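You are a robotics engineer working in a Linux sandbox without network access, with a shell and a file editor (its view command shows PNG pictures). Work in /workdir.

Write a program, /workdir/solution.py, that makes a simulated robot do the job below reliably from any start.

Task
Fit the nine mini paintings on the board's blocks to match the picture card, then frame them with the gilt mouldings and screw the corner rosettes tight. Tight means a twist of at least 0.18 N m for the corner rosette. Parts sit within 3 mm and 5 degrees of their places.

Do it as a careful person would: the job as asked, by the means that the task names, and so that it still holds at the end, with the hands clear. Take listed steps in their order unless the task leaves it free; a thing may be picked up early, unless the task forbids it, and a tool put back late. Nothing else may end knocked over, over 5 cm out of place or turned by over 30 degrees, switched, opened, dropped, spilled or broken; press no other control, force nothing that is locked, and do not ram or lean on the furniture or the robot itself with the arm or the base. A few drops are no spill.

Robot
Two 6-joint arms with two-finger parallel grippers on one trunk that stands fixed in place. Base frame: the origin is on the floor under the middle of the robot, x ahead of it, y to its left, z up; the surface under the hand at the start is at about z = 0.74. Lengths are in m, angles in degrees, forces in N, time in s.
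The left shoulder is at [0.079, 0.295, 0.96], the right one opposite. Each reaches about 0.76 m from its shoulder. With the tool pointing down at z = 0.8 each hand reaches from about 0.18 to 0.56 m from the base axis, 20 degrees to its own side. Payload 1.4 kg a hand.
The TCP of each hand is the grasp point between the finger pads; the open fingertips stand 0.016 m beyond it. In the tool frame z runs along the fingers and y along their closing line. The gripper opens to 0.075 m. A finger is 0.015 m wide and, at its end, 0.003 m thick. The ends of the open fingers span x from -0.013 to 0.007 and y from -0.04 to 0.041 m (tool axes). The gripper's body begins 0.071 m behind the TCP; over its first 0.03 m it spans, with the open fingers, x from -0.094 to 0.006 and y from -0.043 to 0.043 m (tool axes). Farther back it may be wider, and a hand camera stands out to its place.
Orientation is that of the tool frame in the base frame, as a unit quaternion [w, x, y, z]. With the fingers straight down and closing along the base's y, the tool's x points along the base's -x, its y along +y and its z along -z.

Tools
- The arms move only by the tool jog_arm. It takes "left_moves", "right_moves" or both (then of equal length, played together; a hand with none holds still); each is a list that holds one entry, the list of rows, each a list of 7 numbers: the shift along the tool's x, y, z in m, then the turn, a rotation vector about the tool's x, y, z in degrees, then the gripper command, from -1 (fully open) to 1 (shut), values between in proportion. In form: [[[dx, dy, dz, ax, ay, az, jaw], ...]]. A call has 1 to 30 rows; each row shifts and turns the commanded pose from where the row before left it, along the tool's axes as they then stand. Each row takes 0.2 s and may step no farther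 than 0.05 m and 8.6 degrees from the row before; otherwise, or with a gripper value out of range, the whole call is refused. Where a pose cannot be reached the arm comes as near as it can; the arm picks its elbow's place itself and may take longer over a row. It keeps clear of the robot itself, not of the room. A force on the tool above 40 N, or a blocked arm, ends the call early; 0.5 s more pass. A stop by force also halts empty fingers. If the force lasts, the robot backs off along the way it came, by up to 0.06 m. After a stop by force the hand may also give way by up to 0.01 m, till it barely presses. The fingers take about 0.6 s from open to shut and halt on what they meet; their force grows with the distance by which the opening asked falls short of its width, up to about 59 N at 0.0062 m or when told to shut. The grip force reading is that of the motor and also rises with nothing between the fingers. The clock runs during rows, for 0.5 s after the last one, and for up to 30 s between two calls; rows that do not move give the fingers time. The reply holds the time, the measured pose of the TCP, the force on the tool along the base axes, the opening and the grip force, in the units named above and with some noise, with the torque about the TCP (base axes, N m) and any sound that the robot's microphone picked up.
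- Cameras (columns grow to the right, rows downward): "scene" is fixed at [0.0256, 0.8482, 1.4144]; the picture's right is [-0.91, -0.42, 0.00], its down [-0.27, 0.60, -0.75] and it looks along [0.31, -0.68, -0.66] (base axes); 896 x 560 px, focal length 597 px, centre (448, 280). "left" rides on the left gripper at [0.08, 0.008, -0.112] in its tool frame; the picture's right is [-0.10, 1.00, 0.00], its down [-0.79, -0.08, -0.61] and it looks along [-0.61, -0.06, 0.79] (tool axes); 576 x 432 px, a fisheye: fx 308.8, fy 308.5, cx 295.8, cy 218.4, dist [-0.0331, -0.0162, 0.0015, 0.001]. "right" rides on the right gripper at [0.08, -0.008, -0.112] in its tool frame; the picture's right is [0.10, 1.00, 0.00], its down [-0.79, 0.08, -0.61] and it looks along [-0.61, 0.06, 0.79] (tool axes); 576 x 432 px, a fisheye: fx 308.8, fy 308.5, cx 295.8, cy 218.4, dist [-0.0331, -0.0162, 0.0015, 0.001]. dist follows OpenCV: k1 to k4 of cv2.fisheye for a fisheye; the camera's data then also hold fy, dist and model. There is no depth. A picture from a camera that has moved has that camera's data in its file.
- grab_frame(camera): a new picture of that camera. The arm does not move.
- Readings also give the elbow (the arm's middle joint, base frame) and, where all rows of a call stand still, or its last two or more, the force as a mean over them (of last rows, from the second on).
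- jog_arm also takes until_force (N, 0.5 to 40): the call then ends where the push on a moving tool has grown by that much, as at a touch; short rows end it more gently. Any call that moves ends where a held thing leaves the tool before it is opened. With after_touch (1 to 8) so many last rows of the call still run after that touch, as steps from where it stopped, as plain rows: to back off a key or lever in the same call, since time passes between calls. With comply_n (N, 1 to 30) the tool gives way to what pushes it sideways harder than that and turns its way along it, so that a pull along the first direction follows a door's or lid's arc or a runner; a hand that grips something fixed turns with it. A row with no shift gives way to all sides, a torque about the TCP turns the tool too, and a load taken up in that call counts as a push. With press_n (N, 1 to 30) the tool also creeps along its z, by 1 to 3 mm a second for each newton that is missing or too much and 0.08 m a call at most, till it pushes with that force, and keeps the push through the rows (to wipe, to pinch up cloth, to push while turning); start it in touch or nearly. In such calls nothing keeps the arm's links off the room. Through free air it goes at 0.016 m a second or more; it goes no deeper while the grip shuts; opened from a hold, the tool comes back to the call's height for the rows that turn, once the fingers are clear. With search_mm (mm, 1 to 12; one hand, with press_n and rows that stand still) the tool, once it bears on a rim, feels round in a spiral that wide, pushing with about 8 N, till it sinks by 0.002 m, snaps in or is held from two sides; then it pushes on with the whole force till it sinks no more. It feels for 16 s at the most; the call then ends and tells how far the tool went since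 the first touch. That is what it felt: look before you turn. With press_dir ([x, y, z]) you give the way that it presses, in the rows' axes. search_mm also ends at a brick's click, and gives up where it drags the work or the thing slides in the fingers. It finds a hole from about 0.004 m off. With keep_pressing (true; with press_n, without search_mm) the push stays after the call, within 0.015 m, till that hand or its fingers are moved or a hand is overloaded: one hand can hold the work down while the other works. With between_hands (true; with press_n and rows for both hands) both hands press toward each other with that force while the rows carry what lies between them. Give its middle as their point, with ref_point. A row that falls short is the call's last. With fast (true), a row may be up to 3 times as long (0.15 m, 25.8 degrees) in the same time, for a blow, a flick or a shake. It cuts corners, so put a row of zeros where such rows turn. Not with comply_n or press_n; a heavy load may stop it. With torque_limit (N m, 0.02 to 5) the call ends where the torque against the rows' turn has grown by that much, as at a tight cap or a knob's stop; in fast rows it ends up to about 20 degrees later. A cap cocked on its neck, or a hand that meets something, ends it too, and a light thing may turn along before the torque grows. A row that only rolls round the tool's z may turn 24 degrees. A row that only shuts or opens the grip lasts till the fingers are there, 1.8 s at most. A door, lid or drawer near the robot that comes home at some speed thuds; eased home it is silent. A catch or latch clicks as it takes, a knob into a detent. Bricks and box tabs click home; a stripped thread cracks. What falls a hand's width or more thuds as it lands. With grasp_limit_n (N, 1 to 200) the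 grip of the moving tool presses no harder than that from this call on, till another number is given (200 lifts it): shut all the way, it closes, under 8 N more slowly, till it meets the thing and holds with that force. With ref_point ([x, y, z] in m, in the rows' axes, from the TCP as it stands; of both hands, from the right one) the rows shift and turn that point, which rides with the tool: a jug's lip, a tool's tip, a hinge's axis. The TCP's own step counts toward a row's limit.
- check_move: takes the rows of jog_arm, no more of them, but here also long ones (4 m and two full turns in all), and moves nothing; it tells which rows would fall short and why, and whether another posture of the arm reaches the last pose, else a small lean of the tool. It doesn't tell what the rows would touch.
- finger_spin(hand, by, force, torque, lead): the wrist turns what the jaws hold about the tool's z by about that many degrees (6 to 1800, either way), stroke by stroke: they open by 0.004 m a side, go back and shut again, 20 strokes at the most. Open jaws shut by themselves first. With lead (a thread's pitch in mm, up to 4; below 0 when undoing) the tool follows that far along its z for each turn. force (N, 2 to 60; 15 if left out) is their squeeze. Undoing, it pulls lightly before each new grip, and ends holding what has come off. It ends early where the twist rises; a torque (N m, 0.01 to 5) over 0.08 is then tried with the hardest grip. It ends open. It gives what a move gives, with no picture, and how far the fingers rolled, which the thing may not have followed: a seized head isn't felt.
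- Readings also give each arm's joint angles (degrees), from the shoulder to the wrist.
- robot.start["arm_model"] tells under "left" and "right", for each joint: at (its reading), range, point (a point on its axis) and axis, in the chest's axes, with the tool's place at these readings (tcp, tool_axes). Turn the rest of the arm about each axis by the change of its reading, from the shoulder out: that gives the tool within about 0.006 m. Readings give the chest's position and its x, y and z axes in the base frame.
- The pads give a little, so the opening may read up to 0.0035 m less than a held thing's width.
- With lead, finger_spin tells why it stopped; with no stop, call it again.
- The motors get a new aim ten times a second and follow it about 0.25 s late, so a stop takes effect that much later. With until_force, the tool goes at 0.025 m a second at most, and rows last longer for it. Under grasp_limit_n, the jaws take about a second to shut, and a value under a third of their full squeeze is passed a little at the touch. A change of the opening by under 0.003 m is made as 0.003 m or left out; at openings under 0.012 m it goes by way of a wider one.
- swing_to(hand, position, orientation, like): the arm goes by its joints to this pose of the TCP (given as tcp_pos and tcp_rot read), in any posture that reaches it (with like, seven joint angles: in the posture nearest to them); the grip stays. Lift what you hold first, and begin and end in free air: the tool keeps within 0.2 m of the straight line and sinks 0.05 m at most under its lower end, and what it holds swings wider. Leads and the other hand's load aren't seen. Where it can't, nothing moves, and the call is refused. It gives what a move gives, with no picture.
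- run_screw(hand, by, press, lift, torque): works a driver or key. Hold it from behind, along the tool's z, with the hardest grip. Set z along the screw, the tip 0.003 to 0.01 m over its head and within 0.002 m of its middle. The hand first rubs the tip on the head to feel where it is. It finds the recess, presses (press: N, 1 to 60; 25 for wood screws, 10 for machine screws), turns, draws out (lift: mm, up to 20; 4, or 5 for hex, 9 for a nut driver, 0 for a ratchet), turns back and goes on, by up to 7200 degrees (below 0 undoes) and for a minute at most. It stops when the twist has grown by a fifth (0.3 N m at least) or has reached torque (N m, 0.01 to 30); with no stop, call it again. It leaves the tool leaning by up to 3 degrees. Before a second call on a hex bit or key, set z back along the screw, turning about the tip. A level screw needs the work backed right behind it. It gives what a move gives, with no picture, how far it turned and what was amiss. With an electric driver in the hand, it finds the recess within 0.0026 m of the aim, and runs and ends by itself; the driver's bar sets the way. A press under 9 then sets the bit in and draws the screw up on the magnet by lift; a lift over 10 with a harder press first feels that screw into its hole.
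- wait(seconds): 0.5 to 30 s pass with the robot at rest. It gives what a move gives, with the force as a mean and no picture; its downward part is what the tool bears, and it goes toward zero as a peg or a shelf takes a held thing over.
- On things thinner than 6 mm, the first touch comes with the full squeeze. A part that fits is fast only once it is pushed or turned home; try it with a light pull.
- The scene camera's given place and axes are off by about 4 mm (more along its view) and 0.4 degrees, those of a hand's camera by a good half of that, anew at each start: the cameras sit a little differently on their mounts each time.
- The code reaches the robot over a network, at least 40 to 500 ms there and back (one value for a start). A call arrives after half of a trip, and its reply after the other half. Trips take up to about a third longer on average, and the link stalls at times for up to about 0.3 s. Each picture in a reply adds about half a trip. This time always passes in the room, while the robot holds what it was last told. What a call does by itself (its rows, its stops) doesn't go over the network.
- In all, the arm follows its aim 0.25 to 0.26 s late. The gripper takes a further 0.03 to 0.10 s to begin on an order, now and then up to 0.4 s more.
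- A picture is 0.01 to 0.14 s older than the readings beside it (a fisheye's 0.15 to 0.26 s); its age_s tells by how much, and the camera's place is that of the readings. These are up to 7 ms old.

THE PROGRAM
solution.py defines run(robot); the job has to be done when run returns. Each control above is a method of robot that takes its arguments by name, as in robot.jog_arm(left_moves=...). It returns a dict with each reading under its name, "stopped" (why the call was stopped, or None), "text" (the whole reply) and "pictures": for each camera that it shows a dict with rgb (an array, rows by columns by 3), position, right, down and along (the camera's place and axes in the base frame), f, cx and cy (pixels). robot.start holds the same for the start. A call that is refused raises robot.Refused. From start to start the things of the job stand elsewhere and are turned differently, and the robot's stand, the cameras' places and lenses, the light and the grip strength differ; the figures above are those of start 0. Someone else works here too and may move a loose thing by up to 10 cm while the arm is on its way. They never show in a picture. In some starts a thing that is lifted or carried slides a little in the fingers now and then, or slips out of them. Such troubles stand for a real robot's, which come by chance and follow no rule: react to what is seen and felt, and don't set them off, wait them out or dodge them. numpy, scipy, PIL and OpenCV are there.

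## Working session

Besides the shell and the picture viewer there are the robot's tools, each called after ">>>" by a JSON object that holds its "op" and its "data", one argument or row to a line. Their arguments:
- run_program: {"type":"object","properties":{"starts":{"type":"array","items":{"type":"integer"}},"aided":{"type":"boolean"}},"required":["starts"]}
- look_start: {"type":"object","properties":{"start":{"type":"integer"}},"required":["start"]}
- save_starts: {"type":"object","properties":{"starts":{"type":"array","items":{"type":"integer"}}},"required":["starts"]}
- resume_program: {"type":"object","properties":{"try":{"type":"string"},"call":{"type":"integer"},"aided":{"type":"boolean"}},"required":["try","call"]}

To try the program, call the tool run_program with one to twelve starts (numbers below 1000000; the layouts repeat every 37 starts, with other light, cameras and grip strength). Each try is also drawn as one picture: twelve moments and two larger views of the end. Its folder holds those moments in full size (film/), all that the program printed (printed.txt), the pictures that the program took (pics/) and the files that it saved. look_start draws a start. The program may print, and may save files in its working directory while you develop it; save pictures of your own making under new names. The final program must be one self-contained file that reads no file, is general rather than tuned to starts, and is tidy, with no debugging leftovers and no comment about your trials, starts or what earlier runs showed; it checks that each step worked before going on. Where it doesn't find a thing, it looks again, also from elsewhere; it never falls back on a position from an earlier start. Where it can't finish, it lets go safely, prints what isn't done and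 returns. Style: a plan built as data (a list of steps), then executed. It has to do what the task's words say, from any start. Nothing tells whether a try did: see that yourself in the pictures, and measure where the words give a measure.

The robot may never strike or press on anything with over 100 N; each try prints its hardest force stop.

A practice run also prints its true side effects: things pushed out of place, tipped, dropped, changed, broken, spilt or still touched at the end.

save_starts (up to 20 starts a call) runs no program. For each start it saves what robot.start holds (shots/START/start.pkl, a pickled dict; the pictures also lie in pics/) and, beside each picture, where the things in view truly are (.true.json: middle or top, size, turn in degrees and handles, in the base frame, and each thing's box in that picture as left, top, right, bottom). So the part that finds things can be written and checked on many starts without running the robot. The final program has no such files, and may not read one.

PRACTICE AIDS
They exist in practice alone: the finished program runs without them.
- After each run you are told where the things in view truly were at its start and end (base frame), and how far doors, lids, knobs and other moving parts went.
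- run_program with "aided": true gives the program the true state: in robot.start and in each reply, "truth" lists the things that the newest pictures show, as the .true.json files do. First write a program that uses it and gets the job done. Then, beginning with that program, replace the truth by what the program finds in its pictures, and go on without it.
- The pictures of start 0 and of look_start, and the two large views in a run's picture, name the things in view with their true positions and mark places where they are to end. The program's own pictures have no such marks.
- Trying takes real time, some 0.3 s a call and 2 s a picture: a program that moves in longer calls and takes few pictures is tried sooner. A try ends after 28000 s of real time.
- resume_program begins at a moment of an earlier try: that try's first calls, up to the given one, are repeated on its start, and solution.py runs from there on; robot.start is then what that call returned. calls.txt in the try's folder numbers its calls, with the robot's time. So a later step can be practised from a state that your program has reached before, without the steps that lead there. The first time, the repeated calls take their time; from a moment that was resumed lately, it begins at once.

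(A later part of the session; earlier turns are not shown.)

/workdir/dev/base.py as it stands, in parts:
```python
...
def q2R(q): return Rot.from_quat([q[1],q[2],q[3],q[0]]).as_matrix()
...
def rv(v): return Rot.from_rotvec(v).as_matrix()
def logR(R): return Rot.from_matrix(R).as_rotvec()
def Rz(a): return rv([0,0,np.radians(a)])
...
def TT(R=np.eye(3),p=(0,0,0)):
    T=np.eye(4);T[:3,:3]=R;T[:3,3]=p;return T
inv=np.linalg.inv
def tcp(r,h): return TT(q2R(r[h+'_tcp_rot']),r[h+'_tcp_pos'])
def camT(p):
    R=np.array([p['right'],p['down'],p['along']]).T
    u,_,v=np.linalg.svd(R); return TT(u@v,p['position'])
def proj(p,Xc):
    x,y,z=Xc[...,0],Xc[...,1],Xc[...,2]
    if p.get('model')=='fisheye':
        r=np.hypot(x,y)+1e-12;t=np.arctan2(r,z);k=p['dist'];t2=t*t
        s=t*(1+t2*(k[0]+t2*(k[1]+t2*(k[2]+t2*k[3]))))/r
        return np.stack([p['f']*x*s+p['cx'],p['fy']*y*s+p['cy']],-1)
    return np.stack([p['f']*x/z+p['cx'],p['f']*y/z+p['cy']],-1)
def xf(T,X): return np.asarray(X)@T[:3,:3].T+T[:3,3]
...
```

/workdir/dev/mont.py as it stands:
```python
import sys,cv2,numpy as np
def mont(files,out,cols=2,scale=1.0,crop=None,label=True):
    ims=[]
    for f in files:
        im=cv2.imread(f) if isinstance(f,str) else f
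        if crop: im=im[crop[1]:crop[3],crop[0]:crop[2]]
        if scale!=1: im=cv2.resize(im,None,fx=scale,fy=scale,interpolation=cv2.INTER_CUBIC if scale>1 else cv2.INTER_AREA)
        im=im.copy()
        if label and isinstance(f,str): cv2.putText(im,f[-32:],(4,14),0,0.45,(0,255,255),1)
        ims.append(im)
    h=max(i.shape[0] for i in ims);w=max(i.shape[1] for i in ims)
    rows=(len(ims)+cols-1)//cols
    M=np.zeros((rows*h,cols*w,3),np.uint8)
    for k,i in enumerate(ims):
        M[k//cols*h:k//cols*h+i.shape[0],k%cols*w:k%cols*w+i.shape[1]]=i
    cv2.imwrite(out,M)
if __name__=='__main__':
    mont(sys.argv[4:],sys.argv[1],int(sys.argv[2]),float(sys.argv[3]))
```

>>> {"op": "run_program", "data": {
  "starts": [0],
  "aided": true
}}

```text
start 0: the program ran to its end; ended at 235 s after 274 calls; force stops 0; side effects: none; picture: runs/005_start0/film.png
truly, at the start (base frame, m): mounting board middle [0.38, 0.09, 0.757], turned -90.0 degrees; mini painting middle [0.267, 0.345, 0.746], turned -172.0 degrees; mini painting middle [0.234, 0.535, 0.746], turned 76.0 degrees; mini painting middle [0.403, 0.434, 0.746], turned 32.0 degrees; mini painting middle [0.32, 0.454, 0.746], turned 166.0 degrees; mini painting middle [0.336, 0.545, 0.746], turned 160.0 degrees; mini painting middle [0.557, 0.234, 0.746], turned 6.0 degrees; mini painting middle [0.214, 0.198, 0.746], turned 92.0 degrees; mini painting middle [0.568, 0.082, 0.746], turned 13.0 degrees; mini painting middle [0.489, 0.49, 0.746], turned -63.0 degrees; gilt moulding middle [0.328, -0.104, 0.747], turned -1.0 degrees; gilt moulding middle [0.38, -0.146, 0.747], turned -180.0 degrees; gilt moulding middle [0.325, -0.205, 0.747], turned 179.0 degrees; gilt moulding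 middle [0.376, -0.28, 0.747], turned -1.0 degrees; corner rosette middle [0.648, -0.259, 0.746], turned 69.0 degrees; corner rosette middle [0.583, -0.199, 0.746], turned -68.0 degrees
truly, at the end (base frame, m): mounting board middle [0.38, 0.09, 0.757], turned -90.0 degrees; mini painting middle [0.267, 0.345, 0.746], turned -172.0 degrees; mini painting middle [0.234, 0.535, 0.746], turned 76.0 degrees; mini painting middle [0.403, 0.434, 0.746], turned 32.0 degrees; mini painting middle [0.32, 0.454, 0.746], turned 166.0 degrees; mini painting middle [0.336, 0.545, 0.746], turned 160.0 degrees; mini painting middle [0.557, 0.234, 0.746], turned 6.0 degrees; mini painting middle [0.214, 0.198, 0.746], turned 92.0 degrees; mini painting middle [0.568, 0.082, 0.746], turned 13.0 degrees; mini painting middle [0.489, 0.49, 0.746], turned -63.0 degrees; gilt moulding middle [0.328, -0.104, 0.747], turned -1.0 degrees; gilt moulding middle [0.38, -0.146, 0.747], turned -180.0 degrees; gilt moulding middle [0.325, -0.205, 0.747], turned 179.0 degrees; gilt moulding middle [0.376, -0.28, 0.747], turned -1.0 degrees; corner rosette middle [0.648, -0.259, 0.746], turned 69.0 degrees; corner rosette middle [0.583, -0.199, 0.746], turned -68.0 degrees
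7, 54.3, 89.3, 29.3] [-0.2, -0.8, 0.2]
1 -1 219.2 [0.3812, 0.0918, 0.8321] [-0.002, 0.001, 1.0, -0.006] [29.4, 38.8, 0.0, 86.7, 54.4, 89.3, 29.3] [-1.0, 0.5, -0.2]
1 -1 220.0 [0.3809, 0.0911, 0.8321] [-0.002, 0.002, 1.0, -0.006] [29.5, 38.8, 0.0, 86.7, 54.3, 89.3, 29.4] [-1.1, -0.2, 0.6]
1 -1 220.8 [0.3809, 0.0911, 0.8319] [-0.002, 0.001, 1.0, -0.006] [29.5, 38.9, 0.0, 86.6, 54.3, 89.3, 29.4] [-0.2, 0.7, -0.6]
1 -1 221.7 [0.3811, 0.0909, 0.8322] [-0.002, 0.002, 1.0, -0.006] [29.5, 38.9, 0.0, 86.6, 54.4, 89.3, 29.4] [-1.4, 0.4, 0.4]
1 -1 222.5 [0.3812, 0.0893, 0.8325] [-0.001, 0.002, 1.0, -0.006] [29.7, 38.9, 0.0, 86.4, 54.4, 89.3, 29.6] [-1.0, 1.1, -0.3]
1 -1 223.4 [0.381, 0.0885, 0.833] [0.0, 0.002, 1.0, -0.006] [29.8, 38.9, 0.0, 86.3, 54.5, 89.3, 29.7] [-1.3, 0.7, 0.8]
2 1 224.2 [0.381, 0.0883, 0.8323] [-0.001, 0.001, 1.0, -0.006] [29.9, 39.1, 0.0, 86.3, 54.5, 89.3, 29.7] [0.0, -0.2, 0.1]
2 1 225.0 [0.3816, 0.0876, 0.8317] [-0.001, 0.001, 1.0, -0.006] [29.9, 39.3, 0.0, 86.0, 54.5, 89.3, 29.8] [-1.3, 0.8, 0.2]
2 1 225.9 [0.3816, 0.0875, 0.8315] [-0.001, 0.002, 1.0, -0.006] [29.9, 39.3, 0.0, 86.0, 54.4, 89.3, 29.8] [-1.2, 0.0, 0.9]
2 1 226.7 [0.3816, 0.0874, 0.8315] [-0.001, 0.002, 1.0, -0.006] [29.9, 39.3, 0.0, 86.0, 54.4, 89.3, 29.8] [-0.8, 0.4, 0.1]
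2 1 227.5 [0.3823, 0.087, 0.8299] [0.0, 0.002, 1.0, -0.007] [29.9, 39.5, 0.0, 86.0, 54.1, 89.3, 29.8] [-1.1, 0.7, 0.1]
2 1 228.3 [0.3832, 0.0862, 0.8292] [0.002, 0.002, 1.0, -0.008] [30.0, 39.6, 0.0, 86.0, 53.8, 89.3, 29.8] [-0.2, 0.1, -0.1]
2 -1 229.2 [0.3833, 0.0865, 0.8294] [0.002, 0.002, 1.0, -0.008] [29.9, 39.6, 0.0, 86.0, 53.8, 89.3, 29.8] [0.6, 0.7, 0.3]
2 -1 230.0 [0.3833, 0.0866, 0.8294] [0.002, 0.002, 1.0, -0.007] [29.9, 39.6, 0.0, 86.0, 53.9, 89.3, 29.8] [-0.4, 0.6, 0.3]
2 -1 230.8 [0.3833, 0.0866, 0.8294] [0.002, 0.002, 1.0, -0.007] [29.9, 39.6, 0.0, 86.0, 53.8, 89.3, 29.8] [-0.3, 0.8, -1.0]
2 -1 231.7 [0.3827, 0.087, 0.8294] [0.001, 0.001, 1.0, -0.007] [29.9, 39.6, 0.0, 86.0, 53.9, 89.3, 29.8] [-1.4, 0.2, 0.1]
2 -1 232.5 [0.3818, 0.0876, 0.8297] [-0.002, 0.001, 1.0, -0.006] [29.9, 39.5, 0.0, 86.0, 54.2, 89.3, 29.8] [0.8, 0.4, 0.3]
2 -1 233.3 [0.3818, 0.0876, 0.8297] [-0.002, 0.001, 1.0, -0.006] [29.9, 39.6, 0.0, 86.0, 54.2, 89.4, 29.8] [-0.4, -0.6, 0.9]
2 -1 234.1 [0.3809, 0.0882, 0.8297] [-0.003, 0.001, 1.0, -0.005] [29.9, 39.6, 0.0, 86.0, 54.5, 89.4, 29.8] [-0.9, 1.2, -0.1]
2 -1 234.9 [0.3805, 0.0881, 0.83] [-0.004, 0.002, 1.0, -0.005] [29.9, 39.5, 0.0, 86.0, 54.7, 89.4, 29.8] [0.4, 0.0, 0.0]
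```

```bash
cd /workdir; grep -v REFUSED runs/005_start0/printed.txt | head -32 | cut -c1-125; python3 - <<'E'
import sys; sys.path.insert(0,'dev')
from base import *
L=pickle.load(open('runs/005_start0/log.pkl','rb'))
g=[r for n,k,r in L if n=='grab_frame']
print(g[0].keys()); print({k:v for k,v in g[0]['pictures']['left'].items() if k!='rgb'})
for i,(n,k,r) in enumerate(L[:20]):
    if n=='swing_to':
        h=k['hand'];T=tcp(L[i+1][2],h); print(np.round((T[:3,3]-k['position'])*1e3,1),np.round(np.degrees(logR(T[:3,:3]@q2R(k['orientation']).T)),1), np.round((T[:3,3]-tcp(r,h)[:3,3])*1e3,1))
        print(np.round(inv(T)@camT(L[i+2][2]['pictures'][h]),4)[:3].ravel())
E
```

```text
swing 198.3 [0.3788, 0.0873, 0.8329] [0.002, 0.004, 1.0, -0.009] [30.1, 38.2, 0.0, 87.4, 53.7, 89.3, 29.6] [-0.4, -0.3, 0.1]
zero 199.1 [0.378, 0.0875, 0.8333] [0.001, 0.005, 1.0, -0.008] [30.2, 38.2, 0.0, 87.3, 53.9, 89.3, 29.6] [-0.9, 0.3, -0.2]
zero 200.0 [0.3781, 0.0875, 0.8333] [0.001, 0.005, 1.0, -0.008] [30.2, 38.2, 0.0, 87.3, 53.9, 89.3, 29.6] [-0.7, 0.1, -0.6]
0 1 200.8 [0.3781, 0.0874, 0.8333] [0.002, 0.004, 1.0, -0.008] [30.2, 38.2, 0.0, 87.3, 53.9, 89.3, 29.6] [-0.1, -0.7, -0.8]
0 1 201.6 [0.3781, 0.0873, 0.8333] [0.002, 0.004, 1.0, -0.008] [30.2, 38.2, 0.0, 87.3, 53.8, 89.3, 29.7] [-0.5, 0.1, 0.0]
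0 1 202.5 [0.3768, 0.088, 0.8326] [0.0, 0.004, 1.0, -0.007] [30.2, 38.2, 0.0, 87.6, 53.8, 89.3, 29.7] [0.0, -0.5, -0.1]
0 1 203.3 [0.3767, 0.088, 0.8326] [0.0, 0.004, 1.0, -0.007] [30.2, 38.2, 0.0, 87.6, 53.8, 89.3, 29.7] [-0.1, 0.1, 0.3]
0 1 204.1 [0.3761, 0.0885, 0.8316] [-0.001, 0.004, 1.0, -0.006] [30.2, 38.2, 0.0, 87.8, 53.8, 89.3, 29.8] [0.2, -0.5, -0.4]
0 1 205.0 [0.3741, 0.0889, 0.8302] [-0.004, 0.003, 1.0, -0.005] [30.3, 38.2, 0.0, 88.3, 53.6, 89.3, 29.8] [0.1, -1.3, -0.1]
0 -1 205.8 [0.3741, 0.0891, 0.8302] [-0.004, 0.003, 1.0, -0.005] [30.3, 38.2, 0.0, 88.2, 53.6, 89.3, 29.8] [0.7, 0.3, 0.4]
0 -1 206.6 [0.3744, 0.0895, 0.83] [-0.004, 0.003, 1.0, -0.005] [30.2, 38.2, 0.0, 88.2, 53.6, 89.3, 29.8] [-0.6, 0.1, 0.0]
0 -1 207.4 [0.3742, 0.089, 0.8301] [-0.004, 0.003, 1.0, -0.005] [30.3, 38.2, 0.0, 88.2, 53.6, 89.3, 29.9] [-0.3, -0.2, -0.1]
0 -1 208.2 [0.3755, 0.089, 0.8314] [-0.003, 0.003, 1.0, -0.005] [30.2, 38.2, 0.0, 87.8, 53.9, 89.3, 29.8] [0.0, -0.1, 0.5]
0 -1 209.1 [0.3759, 0.0893, 0.8313] [-0.003, 0.003, 1.0, -0.005] [30.1, 38.3, 0.0, 87.8, 53.9, 89.3, 29.8] [-1.6, 1.0, -0.6]
0 -1 209.9 [0.3773, 0.0884, 0.8323] [-0.001, 0.003, 1.0, -0.006] [30.1, 38.4, 0.0, 87.4, 53.9, 89.3, 29.8] [-1.0, 1.0, 0.6]
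0 -1 210.8 [0.3795, 0.0889, 0.8329] [0.0, 0.001, 1.0, -0.007] [29.9, 38.6, 0.0, 86.9, 54.2, 89.3, 29.8] [-0.5, 0.9, 0.4]
0 -1 211.7 [0.3807, 0.0883, 0.8329] [0.0, 0.001, 1.0, -0.007] [29.9, 38.8, 0.0, 86.4, 54.4, 89.3, 29.8] [-1.3, 1.0, 1.0]
1 1 212.5 [0.3809, 0.0881, 0.8331] [0.0, 0.001, 1.0, -0.007] [29.9, 38.8, 0.0, 86.4, 54.4, 89.3, 29.8] [-0.6, 0.7, -1.0]
1 1 213.3 [0.3816, 0.0893, 0.8332] [0.0, 0.0, 1.0, -0.007] [29.7, 38.8, 0.0, 86.4, 54.4, 89.3, 29.7] [-0.8, 0.6, 0.5]
1 1 214.2 [0.382, 0.0898, 0.8333] [0.0, 0.0, 1.0, -0.007] [29.6, 38.8, 0.0, 86.4, 54.4, 89.3, 29.6] [-0.8, -0.5, -0.5]
1 1 215.0 [0.382, 0.0903, 0.8333] [0.0, 0.0, 1.0, -0.007] [29.5, 38.8, 0.0, 86.4, 54.4, 89.3, 29.6] [0.4, -0.5, -0.1]
1 1 215.8 [0.3815, 0.0918, 0.8324] [-0.001, -0.001, 1.0, -0.006] [29.4, 38.8, 0.0, 86.7, 54.3, 89.3, 29.5] [0.5, -0.2, -0.3]
1 1 216.7 [0.3821, 0.0929, 0.8321] [-0.001, -0.001, 1.0, -0.006] [29.2, 38.8, 0.0, 86.7, 54.3, 89.3, 29.3] [-0.3, -0.2, -0.2]
1 -1 217.5 [0.3816, 0.0923, 0.832] [-0.002, 0.0, 1.0, -0.006] [29.3, 38.8, 0.0, 86.7, 54.4, 89.3, 29.3] [-1.3, 0.1, 0.4]
1 -1 218.3 [0.3816, 0.0923, 0.8321] [-0.002, 0.0, 1.0, -0.006] [29.3, 38.8, 0.0, 86.7, 54.3, 89.3, 29.3] [-0.2, -0.8, 0.2]
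1 -1 219.2 [0.3812, 0.0918, 0.8321] [-0.002, 0.001, 1.0, -0.006] [29.4, 38.8, 0.0, 86.7, 54.4, 89.3, 29.3] [-1.0, 0.5, -0.2]
1 -1 220.0 [0.3809, 0.0911, 0.8321] [-0.002, 0.002, 1.0, -0.006] [29.5, 38.8, 0.0, 86.7, 54.3, 89.3, 29.4] [-1.1, -0.2, 0.6]
1 -1 220.8 [0.3809, 0.0911, 0.8319] [-0.002, 0.001, 1.0, -0.006] [29.5, 38.9, 0.0, 86.6, 54.3, 89.3, 29.4] [-0.2, 0.7, -0.6]
1 -1 221.7 [0.3811, 0.0909, 0.8322] [-0.002, 0.002, 1.0, -0.006] [29.5, 38.9, 0.0, 86.6, 54.4, 89.3, 29.4] [-1.4, 0.4, 0.4]
1 -1 222.5 [0.3812, 0.0893, 0.8325] [-0.001, 0.002, 1.0, -0.006] [29.7, 38.9, 0.0, 86.4, 54.4, 89.3, 29.6] [-1.0, 1.1, -0.3]
1 -1 223.4 [0.381, 0.0885, 0.833] [0.0, 0.002, 1.0, -0.006] [29.8, 38.9, 0.0, 86.3, 54.5, 89.3, 29.7] [-1.3, 0.7, 0.8]
2 1 224.2 [0.381, 0.0883, 0.8323] [-0.001, 0.001, 1.0, -0.006] [29.9, 39.1, 0.0, 86.3, 54.5, 89.3, 29.7] [0.0, -0.2, 0.1]
dict_keys(['stopped', 'text', 'taken', 'truth', 'pictures'])
{'position': array([0.2854, 0.2544, 0.8912]), 'right': array([0.6668, 0.7401, 0.0885]), 'down': array([ 0.2968, -0.3724,  0.8793]), 'along': array([ 0.6837, -0.56  , -0.4679]), 'f': 308.8, 'cx': 295.8, 'cy': 218.4, 'fy': 308.5, 'dist': array([-0.0331, -0.0162,  0.0015,  0.001 ]), 'model': 'fisheye', 'age_s': 0.163}
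[ 5.1 -0.5  5.5] [-0.3 -1.1  0.7] [-0.2  0.1 -0.1]
[-0.0993 -0.7887 -0.6067  0.0789  0.9951 -0.0776 -0.0621  0.0083  0.0019
 -0.6098  0.7925 -0.1114]
[-0.3  0.5  3.7] [-0.5 -0.1 -0.3] [ 0.  -0.1  0.1]
[-0.0978 -0.7871 -0.609   0.0791  0.9952 -0.0764 -0.0609  0.0078  0.0014
 -0.612   0.7908 -0.1113]
[ 0.4 -0.1 -2. ] [0.6 0.3 0. ] [-0.1  0.1 -0.1]
[-0.0972 -0.7883 -0.6076  0.079   0.9953 -0.0762 -0.0604  0.0079  0.0013
 -0.6106  0.7919 -0.1118]
[-1.7  1.2 -4.5] [ 0.2  0.7 -0.2] [-0.5 -0.5 -0.1]
[-0.0987 -0.7872 -0.6087  0.0794  0.9951 -0.0792 -0.059   0.0074 -0.0017
 -0.6116  0.7912 -0.1115]
[0.7 2.7 2.4] [ 0.5 -0.6  0.4] [-0.2  0.5 -0.2]
[-0.0968 -0.7871 -0.6092  0.0796  0.9953 -0.078  -0.0574  0.0072 -0.0023
 -0.6119  0.791  -0.1117]
[-1.6 -2.4 -3.6] [-0.1  0.6  0. ] [-1.   0.4 -0.9]
[-0.0982 -0.7881 -0.6077  0.0794  0.9952 -0.0794 -0.0579  0.0075 -0.0026
 -0.6104  0.7921 -0.1115]
[-1.  -1.7 -1.4] [-0.1  0.4  0.2] [-0.3  0.2 -0.1]
[-0.0996 -0.787  -0.6088  0.0792  0.995  -0.0799 -0.0595  0.0074 -0.0018
 -0.6117  0.7911 -0.1114]
```

```bash
cd /workdir; cat >> dev/base.py <<'E'
def ortho(p,Tcb,z,x0,x1,y0,y1,res):
    "Tcb: plane frame -> camera. image: right=+x, up=+y"
    xs=np.arange(x0,x1,res)+res/2;ys=np.arange(y1,y0,-res)-res/2
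    X,Y=np.meshgrid(xs,ys);P=np.stack([X,Y,np.full_like(X,z)],-1)
    uv=proj(p,xf(Tcb,P)).astype(np.float32)
    return cv2.remap(p['rgb'],uv[...,0],uv[...,1],cv2.INTER_CUBIC)
def pics(L):
    out=[];last=L[0][2]
    for n,k,r in L:
        if 'left_tcp_pos' in r: last=r
        if n=='grab_frame': out.append((k['camera'],r['pictures'][k['camera']],last))
    return out
def save(f,im): cv2.imwrite(f,np.ascontiguousarray(im[...,::-1]))
E
python3 - <<'E'
import sys; sys.path.insert(0,'dev')
from base import *
from mont import mont
L=pickle.load(open('runs/005_start0/log.pkl','rb'))
P=pics(L)
ims=[]
for h,p,r in P[:6]+P[36:42]:
    im=ortho(p,inv(camT(p))@TT(p=[.38,.09,.74]),.013,-.17,.17,-.17,.17,.001)
    cv2.rectangle(im,(43,43),(297,297),(0,255,0),1)
    ims.append(im[...,::-1])
mont(ims,'tmp/a.png',4)
E
```

```text
(no output)
```

View /workdir/tmp/a.png

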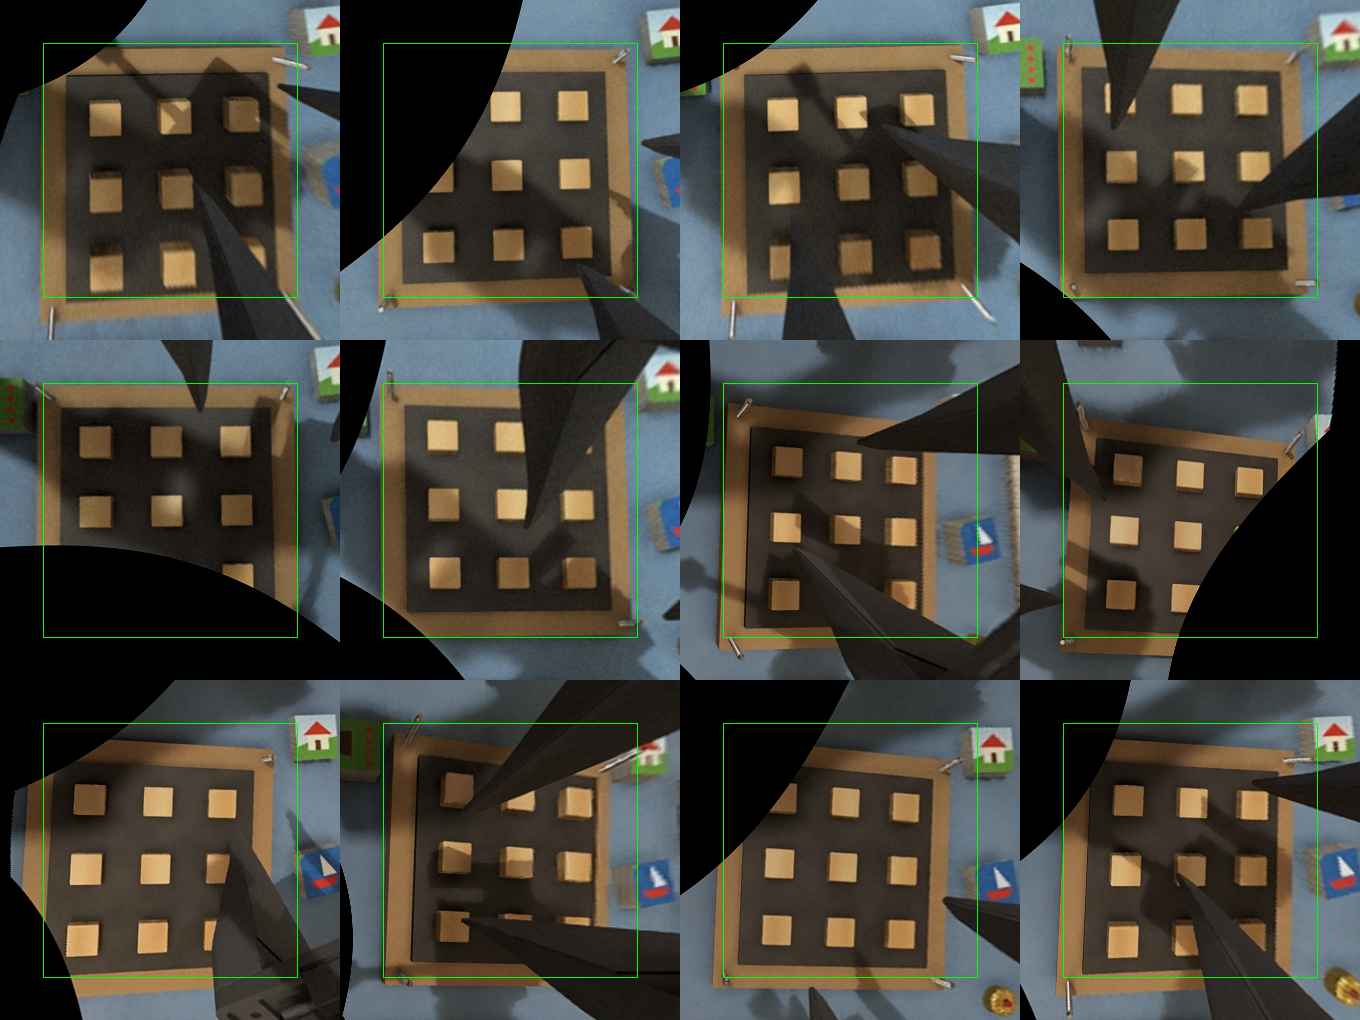

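```bash
cd /workdir; cat > dev/bfit.py <<'E'
import sys; sys.path.insert(0,'/workdir/dev')
from base import *
from scipy.optimize import least_squares
from scipy.ndimage import map_coordinates
G0=dict(pitch=.068,blk=.0148,zb=.019,mat=.102,zm=.013,half=.127,zt=.010)
def sq_pts(cx,cy,h,n,m=.8):
    t=np.linspace(-m,m,n)*h
    P=[];N=[]
    for nx,ny in((1,0),(0,1),(-1,0),(0,-1)):
        P.append(np.stack([cx+nx*h-ny*t,cy+ny*h+nx*t],1));N.append(np.tile([nx,ny,0.],(n,1)))
    return np.vstack(P),np.vstack(N)
def model(g):
    P=[];N=[];K=[]
    for i in(-1,0,1):
        for j in(-1,0,1):
            p,n=sq_pts(i*g['pitch'],j*g['pitch'],g['blk'],7,.75)
            for k,z in((0,g['zb']),(1,g['zm'])):
                P.append(np.c_[p,np.full(len(p),z)]);N.append(n);K+= [k]*len(p)
    p,n=sq_pts(0,0,g['mat'],40,.97)
    for k,z in((2,g['zm']),(3,g['zt'])): P.append(np.c_[p,np.full(len(p),z)]);N.append(n);K+=[k]*len(p)
    p,n=sq_pts(0,0,g['half'],40,.85)
    for k,z in((4,g['zt']),(5,0)): P.append(np.c_[p,np.full(len(p),z)]);N.append(n);K+=[k]*len(p)
    return np.vstack(P),np.vstack(N),np.array(K)
def feats(p):
    a=cv2.GaussianBlur(p['rgb'].astype(np.float32),(0,0),.7)
    return a
def measure(p,F,mask,T,g,rng):
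    P,N,K=model(g)
    c=inv(T)[:3,3]; facing=((c-P)*N).sum(1)>0
    ok=np.where(K%2==0,~facing,facing)
    uv=proj(p,xf(T,P));tg=proj(p,xf(T,P+np.cross([0,0,1],N)*1e-4))-uv;nn=proj(p,xf(T,P+N*1e-4))-uv
    n=np.c_[tg[:,1],-tg[:,0]];n/=np.linalg.norm(n,axis=1)[:,None];n*=np.sign((n*nn).sum(1))[:,None]
    s=np.arange(-rng-2,rng+2.01,.5)
    S=uv[:,None]+n[:,None]*s[None,:,None]
    sm=lambda im,bv=0:cv2.remap(im,S[...,0].astype(np.float32),S[...,1].astype(np.float32),cv2.INTER_LINEAR,borderValue=bv)
    V=sm(F); ok&=sm(mask)[:,len(s)//2-4:len(s)//2+5].min(1)>.99
    f=np.where((K<4)[:,None],V[...,0]-.3*V[...,2],V[...,0]-V[...,2])*np.where((K==2)|(K==3),1,-1)[:,None]
    d=f[:,4:]-f[:,:-4];s2=s[2:-2]
    d=d*(sm(mask)[:,2:-2]>.99)
    i=np.argmax((d*(1-.3*(s2/rng)**2))[:,1:-1],1)+1;a=np.arange(len(i))
    den=d[a,i-1]-2*d[a,i]+d[a,i+1]
    off=s2[i]+.5*np.clip(.5*(d[a,i-1]-d[a,i+1])/np.minimum(den,-1e-6),-1,1)
    ok&=(d[a,i]>10)&(abs(off)<rng)
    return np.where(ok)[0],(uv+n*off[:,None])[ok],n[ok],K[ok]
def upd(T,x): return TT(rv(x[:3]),x[3:6])@T
def fit(p,mask,T,g,ranges=(14,14,9,6,3,2)):
    F=feats(p);P=model(g)[0]
    for rng in ranges:
        idx,q,n,K=measure(p,F,mask,T,g,rng)
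        if len(idx)<30: return None
        w=np.where(K==0,1,.5)
        r=least_squares(lambda x:((proj(p,xf(upd(T,x),P[idx]))-q)*n).sum(1)*w,np.zeros(6),loss='cauchy',f_scale=rng/6,x_scale=[1,1,1,.2,.2,.2],max_nfev=12)
        T=upd(T,r.x)
    return T,(idx,q,n,K),r.fun/w
def coarse(p,mask,T,g):
    res=.002
    im=ortho(p,T,g['zb'],-.17,.17,-.17,.17,res).astype(np.float32)
    m=ortho(dict(p,rgb=mask),T,g['zb'],-.17,.17,-.17,.17,res)>.9
    w=np.clip(((im[...,0]-im[...,2])/(im[...,0]+im[...,2]+10)-.22)*8,-1,1)*m
    xs=np.arange(-.126,.127,res);X,Y=np.meshgrid(xs,xs)
    best=None
    for sc in(.92,1,1.08):
      for a in(-6,-3,0,3,6):
        c,s=np.cos(np.radians(a)),np.sin(np.radians(a));U=(c*X-s*Y)/sc;V=(-s*X-c*Y)/sc
        fr=lambda u:abs((u+g['pitch']/2)%g['pitch']-g['pitch']/2)<g['blk']
        t=np.where(np.maximum(abs(U),abs(V))>g['mat'],.5,np.where(fr(U)&fr(V),2,-.6)).astype(np.float32)
        r=cv2.matchTemplate(w.astype(np.float32),t,cv2.TM_CCORR);_,v,_,l=cv2.minMaxLoc(r)
        if best is None or v>best[0]: best=(v,a,sc,l)
    v,a,sc,l=best
    B=TT(Rz(a),[-.17+(l[0]+63.5)*res,.17-(l[1]+63.5)*res,0])
    T=T@B;T[:3,3]/=sc
    return T
def masks(P):
    M={}
    for h in('left','right'):
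        st=np.array([p['rgb'].max(2) for hh,p,r in P if hh==h])
        m=(np.percentile(st,90,axis=0)>95).astype(np.uint8)
        M[h]=cv2.erode(cv2.morphologyEx(m,cv2.MORPH_OPEN,np.ones((9,9))),np.ones((9,9))).astype(np.float32)
    return M
if __name__=='__main__':
    P=pics(pickle.load(open('runs/005_start0/log.pkl','rb')));M=masks(P)
    pickle.dump(M,open('tmp/masks0.pkl','wb'))
    g=dict(G0);B=TT(p=[.38,.09,.74]);Ts=[coarse(p,M[h],inv(camT(p))@B,g) for h,p,r in P]
    keys=['pitch','blk','zb','mat','zm','zt']
    for it in range(4):
        fs=[fit(p,M[h],T,g,(14,14,9,6,4,3) if it==0 else (4,3,2)) for (h,p,r),T in zip(P,Ts)]
        Ts=[f[0] if f else T for f,T in zip(fs,Ts)]
        good=[i for i,f in enumerate(fs) if f and len(f[2])>150]
        # Schur GN on geometry
        for sub in range(3):
            A=0;b=0
            for i in good:
                h,p,r=P[i];idx,q,n,K=fs[i][1]
                def res(x):
                    gg=dict(g);gg.update({k:g[k]+x[6+j] for j,k in enumerate(keys)})
                    return ((proj(p,xf(upd(Ts[i],x),model(gg)[0][idx]))-q)*n).sum(1)
                r0=res(np.zeros(12));J=np.array([(res(np.eye(12)[k]*1e-6)-r0)/1e-6 for k in range(12)]).T
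                w=1/(1+(r0/.5)**2);H=J.T@(J*w[:,None]);gr=J.T@(w*r0)
                S=np.linalg.solve(H[:6,:6],np.c_[H[:6,6:],gr[:6]])
                A=A+H[6:,6:]-H[6:,:6]@S[:,:6];b=b+gr[6:]-H[6:,:6]@S[:,6];fs[i]=fs[i][:3]+(S,)
            dx=-np.linalg.solve(A,b)
            for j,k in enumerate(keys): g[k]+=dx[j]
            for i in good: S=fs[i][3];Ts[i]=upd(Ts[i],-S[:,6]-S[:,:6]@dx)
        print({k:round(v*1e3,2) for k,v in g.items()},len(good),np.median([np.median(abs(fs[i][2])) for i in good]))
    K=np.concatenate([fs[i][1][3] for i in good]);r=np.concatenate([fs[i][2] for i in good])
    for k in range(6): print(k,(K==k).sum(),np.median(r[K==k]).round(2),np.median(abs(r[K==k])).round(2))
    print([len(f[2]) if f else 0 for f in fs])
    pickle.dump((g,Ts,good),open('tmp/fit5.pkl','wb'))
E
time python3 dev/bfit.py
```

```text
{'pitch': np.float64(66.45), 'blk': np.float64(14.13), 'zb': np.float64(19.76), 'mat': np.float64(102.4), 'zm': np.float64(13.13), 'half': 127.0, 'zt': np.float64(9.0)} 72 0.5550735541647098
{'pitch': np.float64(66.27), 'blk': np.float64(14.06), 'zb': np.float64(19.86), 'mat': np.float64(102.37), 'zm': np.float64(13.07), 'half': 127.0, 'zt': np.float64(8.83)} 72 0.184774830474383
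{'pitch': np.float64(66.27), 'blk': np.float64(14.06), 'zb': np.float64(19.94), 'mat': np.float64(102.37), 'zm': np.float64(13.14), 'half': 127.0, 'zt': np.float64(8.91)} 72 0.18105306474306376
{'pitch': np.float64(66.27), 'blk': np.float64(14.06), 'zb': np.float64(19.95), 'mat': np.float64(102.37), 'zm': np.float64(13.14), 'half': 127.0, 'zt': np.float64(8.92)} 72 0.18082228639655598
0 7809 -0.06 0.14
1 5762 0.37 0.47
2 6566 0.11 0.16
3 1846 -0.24 0.26
4 6714 -0.03 0.11
5 1082 0.09 0.24
[474, 404, 469, 460, 359, 436, 447, 425, 500, 332, 263, 453, 412, 441, 363, 452, 486, 353, 321, 481, 450, 308, 405, 423, 295, 418, 409, 425, 377, 391, 237, 433, 478, 472, 498, 359, 436, 358, 398, 392, 454, 423, 474, 393, 463, 389, 405, 479, 420, 412, 407, 491, 472, 441, 460, 495, 376, 387, 351, 452, 423, 440, 487, 491, 421, 469, 380, 334, 374, 177, 400, 446]
real	0m35.987s
user	0m35.801s
sys	0m0.243s
```

```bash
cd /workdir; cat > dev/kfit.py <<'E'
import sys; sys.path.insert(0,'/workdir/dev')
from bfit import *
np.set_printoptions(precision=2,suppress=True,linewidth=170)
J6=[0,1,3,4,5,6]
def chain(am,q):
    T=np.eye(4);ax=[];pt=[]
    for j in J6:
        a=np.array(am['axis'][j]);a=a/np.linalg.norm(a);p=np.array(am['point'][j])+[0,0,.96]
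        ax.append(T[:3,:3]@a);pt.append(xf(T,p))
        R=rv(a*np.radians(q[j]-am['at'][j]));T=T@TT(R,p-R@p)
    return np.array(ax),np.array(pt),T@TT(np.array(am['tool_axes']).T,np.array(am['tcp'])+[0,0,.96])
if __name__=='__main__':
  L=pickle.load(open('runs/005_start0/log.pkl','rb'));P=pics(L)
  g=dict(pitch=.066,blk=.014,zb=.0198,mat=.102,zm=.013,half=.1265,zt=.009)
  M=pickle.load(open('tmp/masks0.pkl','rb'));_,Ts,good=pickle.load(open('tmp/fit5.pkl','rb'))
  Ts=[fit(p,M[h],T,g,(3,2,2))[0] for (h,p,r),T in zip(P,Ts)]
  pickle.dump(Ts,open('tmp/Ts5.pkl','wb'))
  B=TT(p=[.38,.09,.74])
  for hand in('left','right'):
    am=L[0][2]['arm_model'][hand];print(hand)
    for (h,p,r),T in list(zip(P,Ts)):
        if h!=hand: continue
        Tt=B@inv(T);Tr=camT(p);Tl=tcp(r,h);X=inv(Tr)@Tl
        E=inv(Tl)@Tt@X
        ax,pt,F=chain(am,r[h+'_joint angles'])
        Jm=np.vstack([np.cross(ax,Tl[:3,3]-pt).T,ax.T])
        dq=np.linalg.solve(Jm,np.r_[Tl[:3,:3]@E[:3,3],Tl[:3,:3]@logR(E[:3,:3])])
        print(np.array(r[h+'_joint angles'])[J6].round(0),'tool',(E[:3,3]*1e3).round(1),np.degrees(logR(E[:3,:3])).round(1),'dq',np.degrees(dq).round(1),(np.linalg.norm(F[:3,3]-Tl[:3,3])*1e3).round(1))
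E
python3 dev/kfit.py | awk 'NR<16 || (NR>37 && NR<53)'
```

```text
left
[ 21.  13. 129.  13.  86. -16.] tool [4.3 2.4 1.5] [-2.3 -0.6  1. ] dq [ 0.6 -0.8  2.3 -2.7  2.3 -0.3] 0.4
[33. 56. 47. 80. 96.  9.] tool [1.5 0.9 3.3] [-2.  -1.7  0.9] dq [ 0.7 -2.9  5.9 -4.3  2.2 -0.3] 0.5
[ 27.  20. 115.  38.  81. -22.] tool [3.3 2.  3.8] [-2.5 -0.1  1.4] dq [ 0.9 -0.9  2.3 -2.6  2.4 -0.4] 0.2
[ 38.  19. 104.  54.  89.  93.] tool [3.5 0.6 6.6] [ 1.4 -2.9  1.1] dq [ 2.  -0.6  1.8 -2.5  3.   0.9] 0.5
[13. 35. 87. 56. 82. 90.] tool [3.3 1.3 5.4] [ 0.9 -2.5  1.1] dq [ 1.5 -0.9  1.9 -2.2  2.6  0.6] 0.3
[ 37.  23. 104.  34.  91.  83.] tool [6.1 1.9 5.6] [ 0.6 -2.8  1.6] dq [ 2.1 -0.4  1.8 -2.4  3.4  0.4] 0.6
[ 36.  20. 111.  52.  93.  69.] tool [ 4.  -0.8  4.9] [ 0.2 -2.9  1.1] dq [ 2.  -0.7  1.7 -2.2  2.5  0.8] 0.2
[34. 30. 84. 55. 90. 49.] tool [5.7 0.2 4.8] [-1.  -2.8  1.4] dq [ 1.8 -1.4  3.1 -2.8  3.1  0.3] 0.5
[ 17.  -0. 131.  33.  79.  50.] tool [4.  3.5 4.8] [-0.4 -2.4  1.5] dq [ 1.7 -1.5  2.6 -2.6  2.5  0.4] 0.7
[ 54.  18. 102.  40. 100.  -1.] tool [ 3.7 -0.7  2.4] [-2.5 -1.   1.3] dq [ 1.3 -1.   2.6 -2.5  3.  -0.3] 0.4
[ 57.  26.  97.  41. 100. -38.] tool [4.3 2.3 1.6] [-2.7  0.5  0.9] dq [ 0.4 -1.   2.6 -2.8  2.5 -0.7] 0.1
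[ 31.   2. 123.  32.  80.  -8.] tool [5.1 1.9 3.4] [-2.3 -0.8  1.6] dq [ 1.1 -1.3  2.8 -2.7  2.6 -0.4] 0.2
[27. 46. 64. 74. 94. 84.] tool [ 6.7 -0.7  4.8] [ 0.7 -2.7  1.1] dq [ 1.8 -0.9  2.3 -2.4  2.5  0.6] 0.3
[ 28.  34.  85.  60.  96. -52.] tool [2.7 2.8 2. ] [-1.8  0.9  0.9] dq [ 0.2 -0.6  1.7 -2.   1.8 -0.8] 0.6
right
[54. 37. 94. 32. 94. 73.] tool [12.5 12.3 -2.4] [-3.4 -3.4 -3.1] dq [ 3.1 -1.6  2.5 -4.9  3.2 -0.4] 0.3
[ 62.  27. 110.  32.  93. -89.] tool [ -9.  -12.4  -3.6] [ 4.3  1.7 -2.8] dq [ 2.2 -1.4  2.1 -4.9  2.2 -0.8] 0.1
[41. 71. 23. 68. 77. 92.] tool [17.9 11.2 -6. ] [-5.5 -2.4 -4.5] dq [  2.4 -13.2  24.1 -17.    3.4  -1. ] 0.7
[54. 38. 94. 36. 95. 47.] tool [8.3 8.6 2.5] [-0.9 -4.  -2.9] dq [ 2.7 -1.8  4.  -5.4  2.9 -0.4] 0.5
[ 41.  22. 103.  42.  86.  90.] tool [13.7  5.6 -1.3] [-4.4 -2.5 -3.6] dq [ 3.2 -2.4  3.  -5.2  3.3 -0.1] 0.5
[ 54.  57.  54.  61. 101.  87.] tool [14.  10.  -3.1] [-3.8 -2.8 -2.4] dq [ 2.6 -1.7  3.1 -5.   2.9 -0.5] 0.2
[ 51.  27. 106.  26.  93.  96.] tool [16.8  6.8 -4. ] [-4.3 -2.1 -3.3] dq [ 3.4 -1.5  1.9 -4.2  3.7 -0.3] 0.5
[34. 40. 90. 26. 82. 29.] tool [ 2.8 10.6 -0.9] [-0.4 -4.8 -3.8] dq [ 2.4 -3.3  5.6 -7.1  3.  -0.9] 0.4
[ 51.  28. 107.  24.  89.  82.] tool [13.4  9.4 -2. ] [-3.8 -2.9 -3.4] dq [ 3.2 -1.7  2.3 -4.8  3.5 -0.3] 0.5
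[ 54.  49.  77.  34.  84. -84.] tool [ -9.4 -10.1  -2.6] [ 4.   1.3 -3.4] dq [ 1.6 -1.9  3.5 -5.6  2.2 -1.5] 0.4
[ 58.  52.  53.  64.  92. -14.] tool [-10.6   8.    0.9] [ 3.1 -3.8 -3. ] dq [ 2.1 -3.6  6.7 -7.4  2.4 -1. ] 0.6
[ 46.  38.  86.  33.  87. -17.] tool [-8.8  7.3 -0.9] [ 3.  -3.6 -3.4] dq [ 2.2 -2.9  5.  -6.6  2.7 -1.2] 0.6
[ 41.  34. 100.  49.  79.  92.] tool [12.9  4.5  3.7] [-4.3 -2.4 -4.1] dq [ 3.  -2.2  3.  -5.7  2.4 -0.2] 0.2
[ 45.  38.  76.  68. 100.  87.] tool [12.5  8.2 -2. ] [-4.3 -2.8 -2.2] dq [ 2.8 -2.2  3.4 -5.2  2.4 -0.1] 0.4
```

```bash
cd /workdir; cat > dev/kfit2.py <<'E'
import sys; sys.path.insert(0,'/workdir/dev')
from kfit import *
L=pickle.load(open('runs/005_start0/log.pkl','rb'));P=pics(L);Ts=pickle.load(open('tmp/Ts5.pkl','rb'))
B=TT(p=[.38,.09,.74])
def grav(am,q):
    ax,pt,F=chain(am,q)
    ms=[(1,1.5,(pt[1]+pt[2])/2),(2,1.,(pt[2]+pt[3])/2),(3,.45,(pt[3]+pt[4])/2),(4,.4,pt[5]),(5,.7,xf(F,[-.04,0,-.09]))]
    return np.array([sum(ax[j]@np.cross(c-pt[j],[0,0,-9.81*m]) for k,m,c in ms if k>=j) for j in range(6)])
for hand in('left','right'):
    am=L[0][2]['arm_model'][hand];data=[];qp=np.array(am['at'])
    for (h,p,r),T in zip(P,Ts):
        if h!=hand: continue
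        q=np.array(r[h+'_joint angles']);data.append((q,np.sign(q-qp)[J6],grav(am,q),camT(p),B@inv(T),tcp(r,h)));qp=q
    for use in ('oc','ocb','ocg','ocgb','ocgs','ocgsb','ocgsk','ocgskb','ocgskw'):
        def res(x,full=False):
            out=[]
            for q,s,gv,Tr,Tt,Tl in data:
                dq=x[:6].copy()
                if 'g' in use: dq+=x[12:18]*gv
                if 's' in use: dq+=x[18:24]*s
                if 'k' in use: dq+=x[30:36]*np.radians(q[J6]-np.array([35,30,90,50,90,0]))
                if 'w' in use: dq+=x[36:42]*np.sin(np.radians(q[J6]))+x[42:48]*np.cos(np.radians(q[J6]))
                q2=q.copy();q2[J6]+=np.degrees(dq)
                Tm=chain(am,q2)[2]@inv(chain(am,q)[2])@Tr@TT(rv(x[6:9]),x[9:12]*.1)
                if 'b' in use: Tm=TT(rv(x[24:27]),x[27:30]*.1)@Tm
                X=inv(Tr)@Tl;a=Tm@X;b=Tt@X
                out.append(np.r_[(a[:3,3]-b[:3,3])*1e3,np.degrees(logR(a[:3,:3]@b[:3,:3].T))])
            out=np.array(out)
            return out if full else np.r_[(out*[1,1,1,3,3,3]).ravel(),x*10]
        x=np.zeros(48)
        for it in range(3):
            r0=res(x);J=np.array([(res(x+e*1e-6)-r0)/1e-6 for e in np.eye(48)]).T if it==0 else J
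            x=x-np.linalg.lstsq(J,r0,rcond=None)[0]
        print(hand,use,'rms',res(x,True).std(0))
        if use in('ocg','ocgs','ocgskb'):
            print('   off',np.degrees(x[:6]),'cam',np.degrees(x[6:9]),x[9:12]*100,'\n   g',np.degrees(x[12:18]),'s',np.degrees(x[18:24]),'k',np.degrees(x[30:36]),'b',np.degrees(x[24:27]),x[27:30]*100)
E
time python3 dev/kfit2.py
```

```text
left oc rms [0.91 0.97 0.62 0.24 0.17 0.16]
left ocb rms [0.54 0.69 0.53 0.17 0.12 0.16]
left ocg rms [0.73 0.86 0.67 0.23 0.19 0.15]
   off [ 1.1  -0.67  0.01 -1.52  2.5  -1.18] cam [-0.21  0.6  -0.83] [-1.76 -5.63 -0.88] 
   g [0.   0.02 0.19 0.26 0.92 3.64] s [0. 0. 0. 0. 0. 0.] k [0. 0. 0. 0. 0. 0.] b [0. 0. 0.] [0. 0. 0.]
left ocgb rms [0.48 0.66 0.51 0.14 0.12 0.15]
left ocgs rms [0.63 0.81 0.65 0.24 0.18 0.14]
   off [ 1.1  -0.61  0.02 -1.57  2.52 -1.02] cam [-0.24  0.48 -0.71] [-1.43 -5.36 -1.16] 
   g [-0.    0.02  0.2   0.23  0.66  2.62] s [-0.07 -0.03 -0.01  0.01 -0.05 -0.05] k [0. 0. 0. 0. 0. 0.] b [0. 0. 0.] [0. 0. 0.]
left ocgsb rms [0.45 0.56 0.48 0.14 0.12 0.13]
left ocgsk rms [0.66 0.7  0.62 0.25 0.18 0.13]
left ocgskb rms [0.4  0.55 0.47 0.14 0.12 0.12]
   off [-2.14  0.61  0.23 -1.07  2.16 -0.75] cam [-0.31  0.   -0.15] [ 0.39 -3.83 -3.42] 
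   g [-0.   -0.01  0.08  0.26 -0.25  2.65] s [-0.09 -0.03 -0.01  0.   -0.04 -0.03] k [ 0.4   0.22 -0.14 -0.08 -0.53 -0.06] b [-0.26 -1.07 -2.69] [ 1.86 -4.74 -5.09]
left ocgskw rms [0.6  0.7  0.58 0.24 0.16 0.12]
right oc rms [1.39 2.35 1.97 0.34 0.37 0.17]
right ocb rms [0.89 1.08 1.47 0.23 0.27 0.16]
right ocg rms [1.27 2.25 2.04 0.4  0.31 0.16]
   off [ 2.23 -2.34  1.87 -4.78  2.44 -2.1 ] cam [-0.4  -0.58  0.68] [ 3.14 -4.52 -1.4 ] 
   g [ 0.    0.05  0.16 -0.25  1.93  7.25] s [0. 0. 0. 0. 0. 0.] k [0. 0. 0. 0. 0. 0.] b [0. 0. 0.] [0. 0. 0.]
right ocgb rms [0.87 1.07 1.4  0.24 0.25 0.16]
right ocgs rms [1.4  2.07 2.03 0.39 0.31 0.15]
   off [ 2.23 -2.59  2.07 -4.76  2.44 -1.91] cam [-0.39 -0.47  0.53] [ 2.7  -4.51 -1.33] 
   g [-0.    0.07  0.14 -0.46  1.67  6.75] s [ 0.01 -0.15 -0.17 -0.07 -0.02 -0.03] k [0. 0. 0. 0. 0. 0.] b [0. 0. 0.] [0. 0. 0.]
right ocgsb rms [0.81 1.03 1.39 0.25 0.24 0.13]
right ocgsk rms [1.58 1.8  1.82 0.36 0.32 0.18]
right ocgskb rms [0.78 1.01 1.2  0.2  0.19 0.12]
   off [-0.26 -4.93  3.2  -3.82  1.26 -0.47] cam [-0.32  1.32 -1.67] [-3.06 -3.68 -2.12] 
   g [ 0.    0.5  -0.52 -0.34  4.02 -0.69] s [-0.08 -0.09 -0.07 -0.03 -0.04 -0.01] k [ 0.55 -3.33 -0.47 -0.91  2.42 -0.11] b [-0.12 -1.04  0.53] [ 0.17  1.46 -4.87]
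right ocgskw rms [1.53 1.76 1.29 0.35 0.24 0.17]
real	0m14.704s
user	0m15.032s
sys	0m0.100s
```

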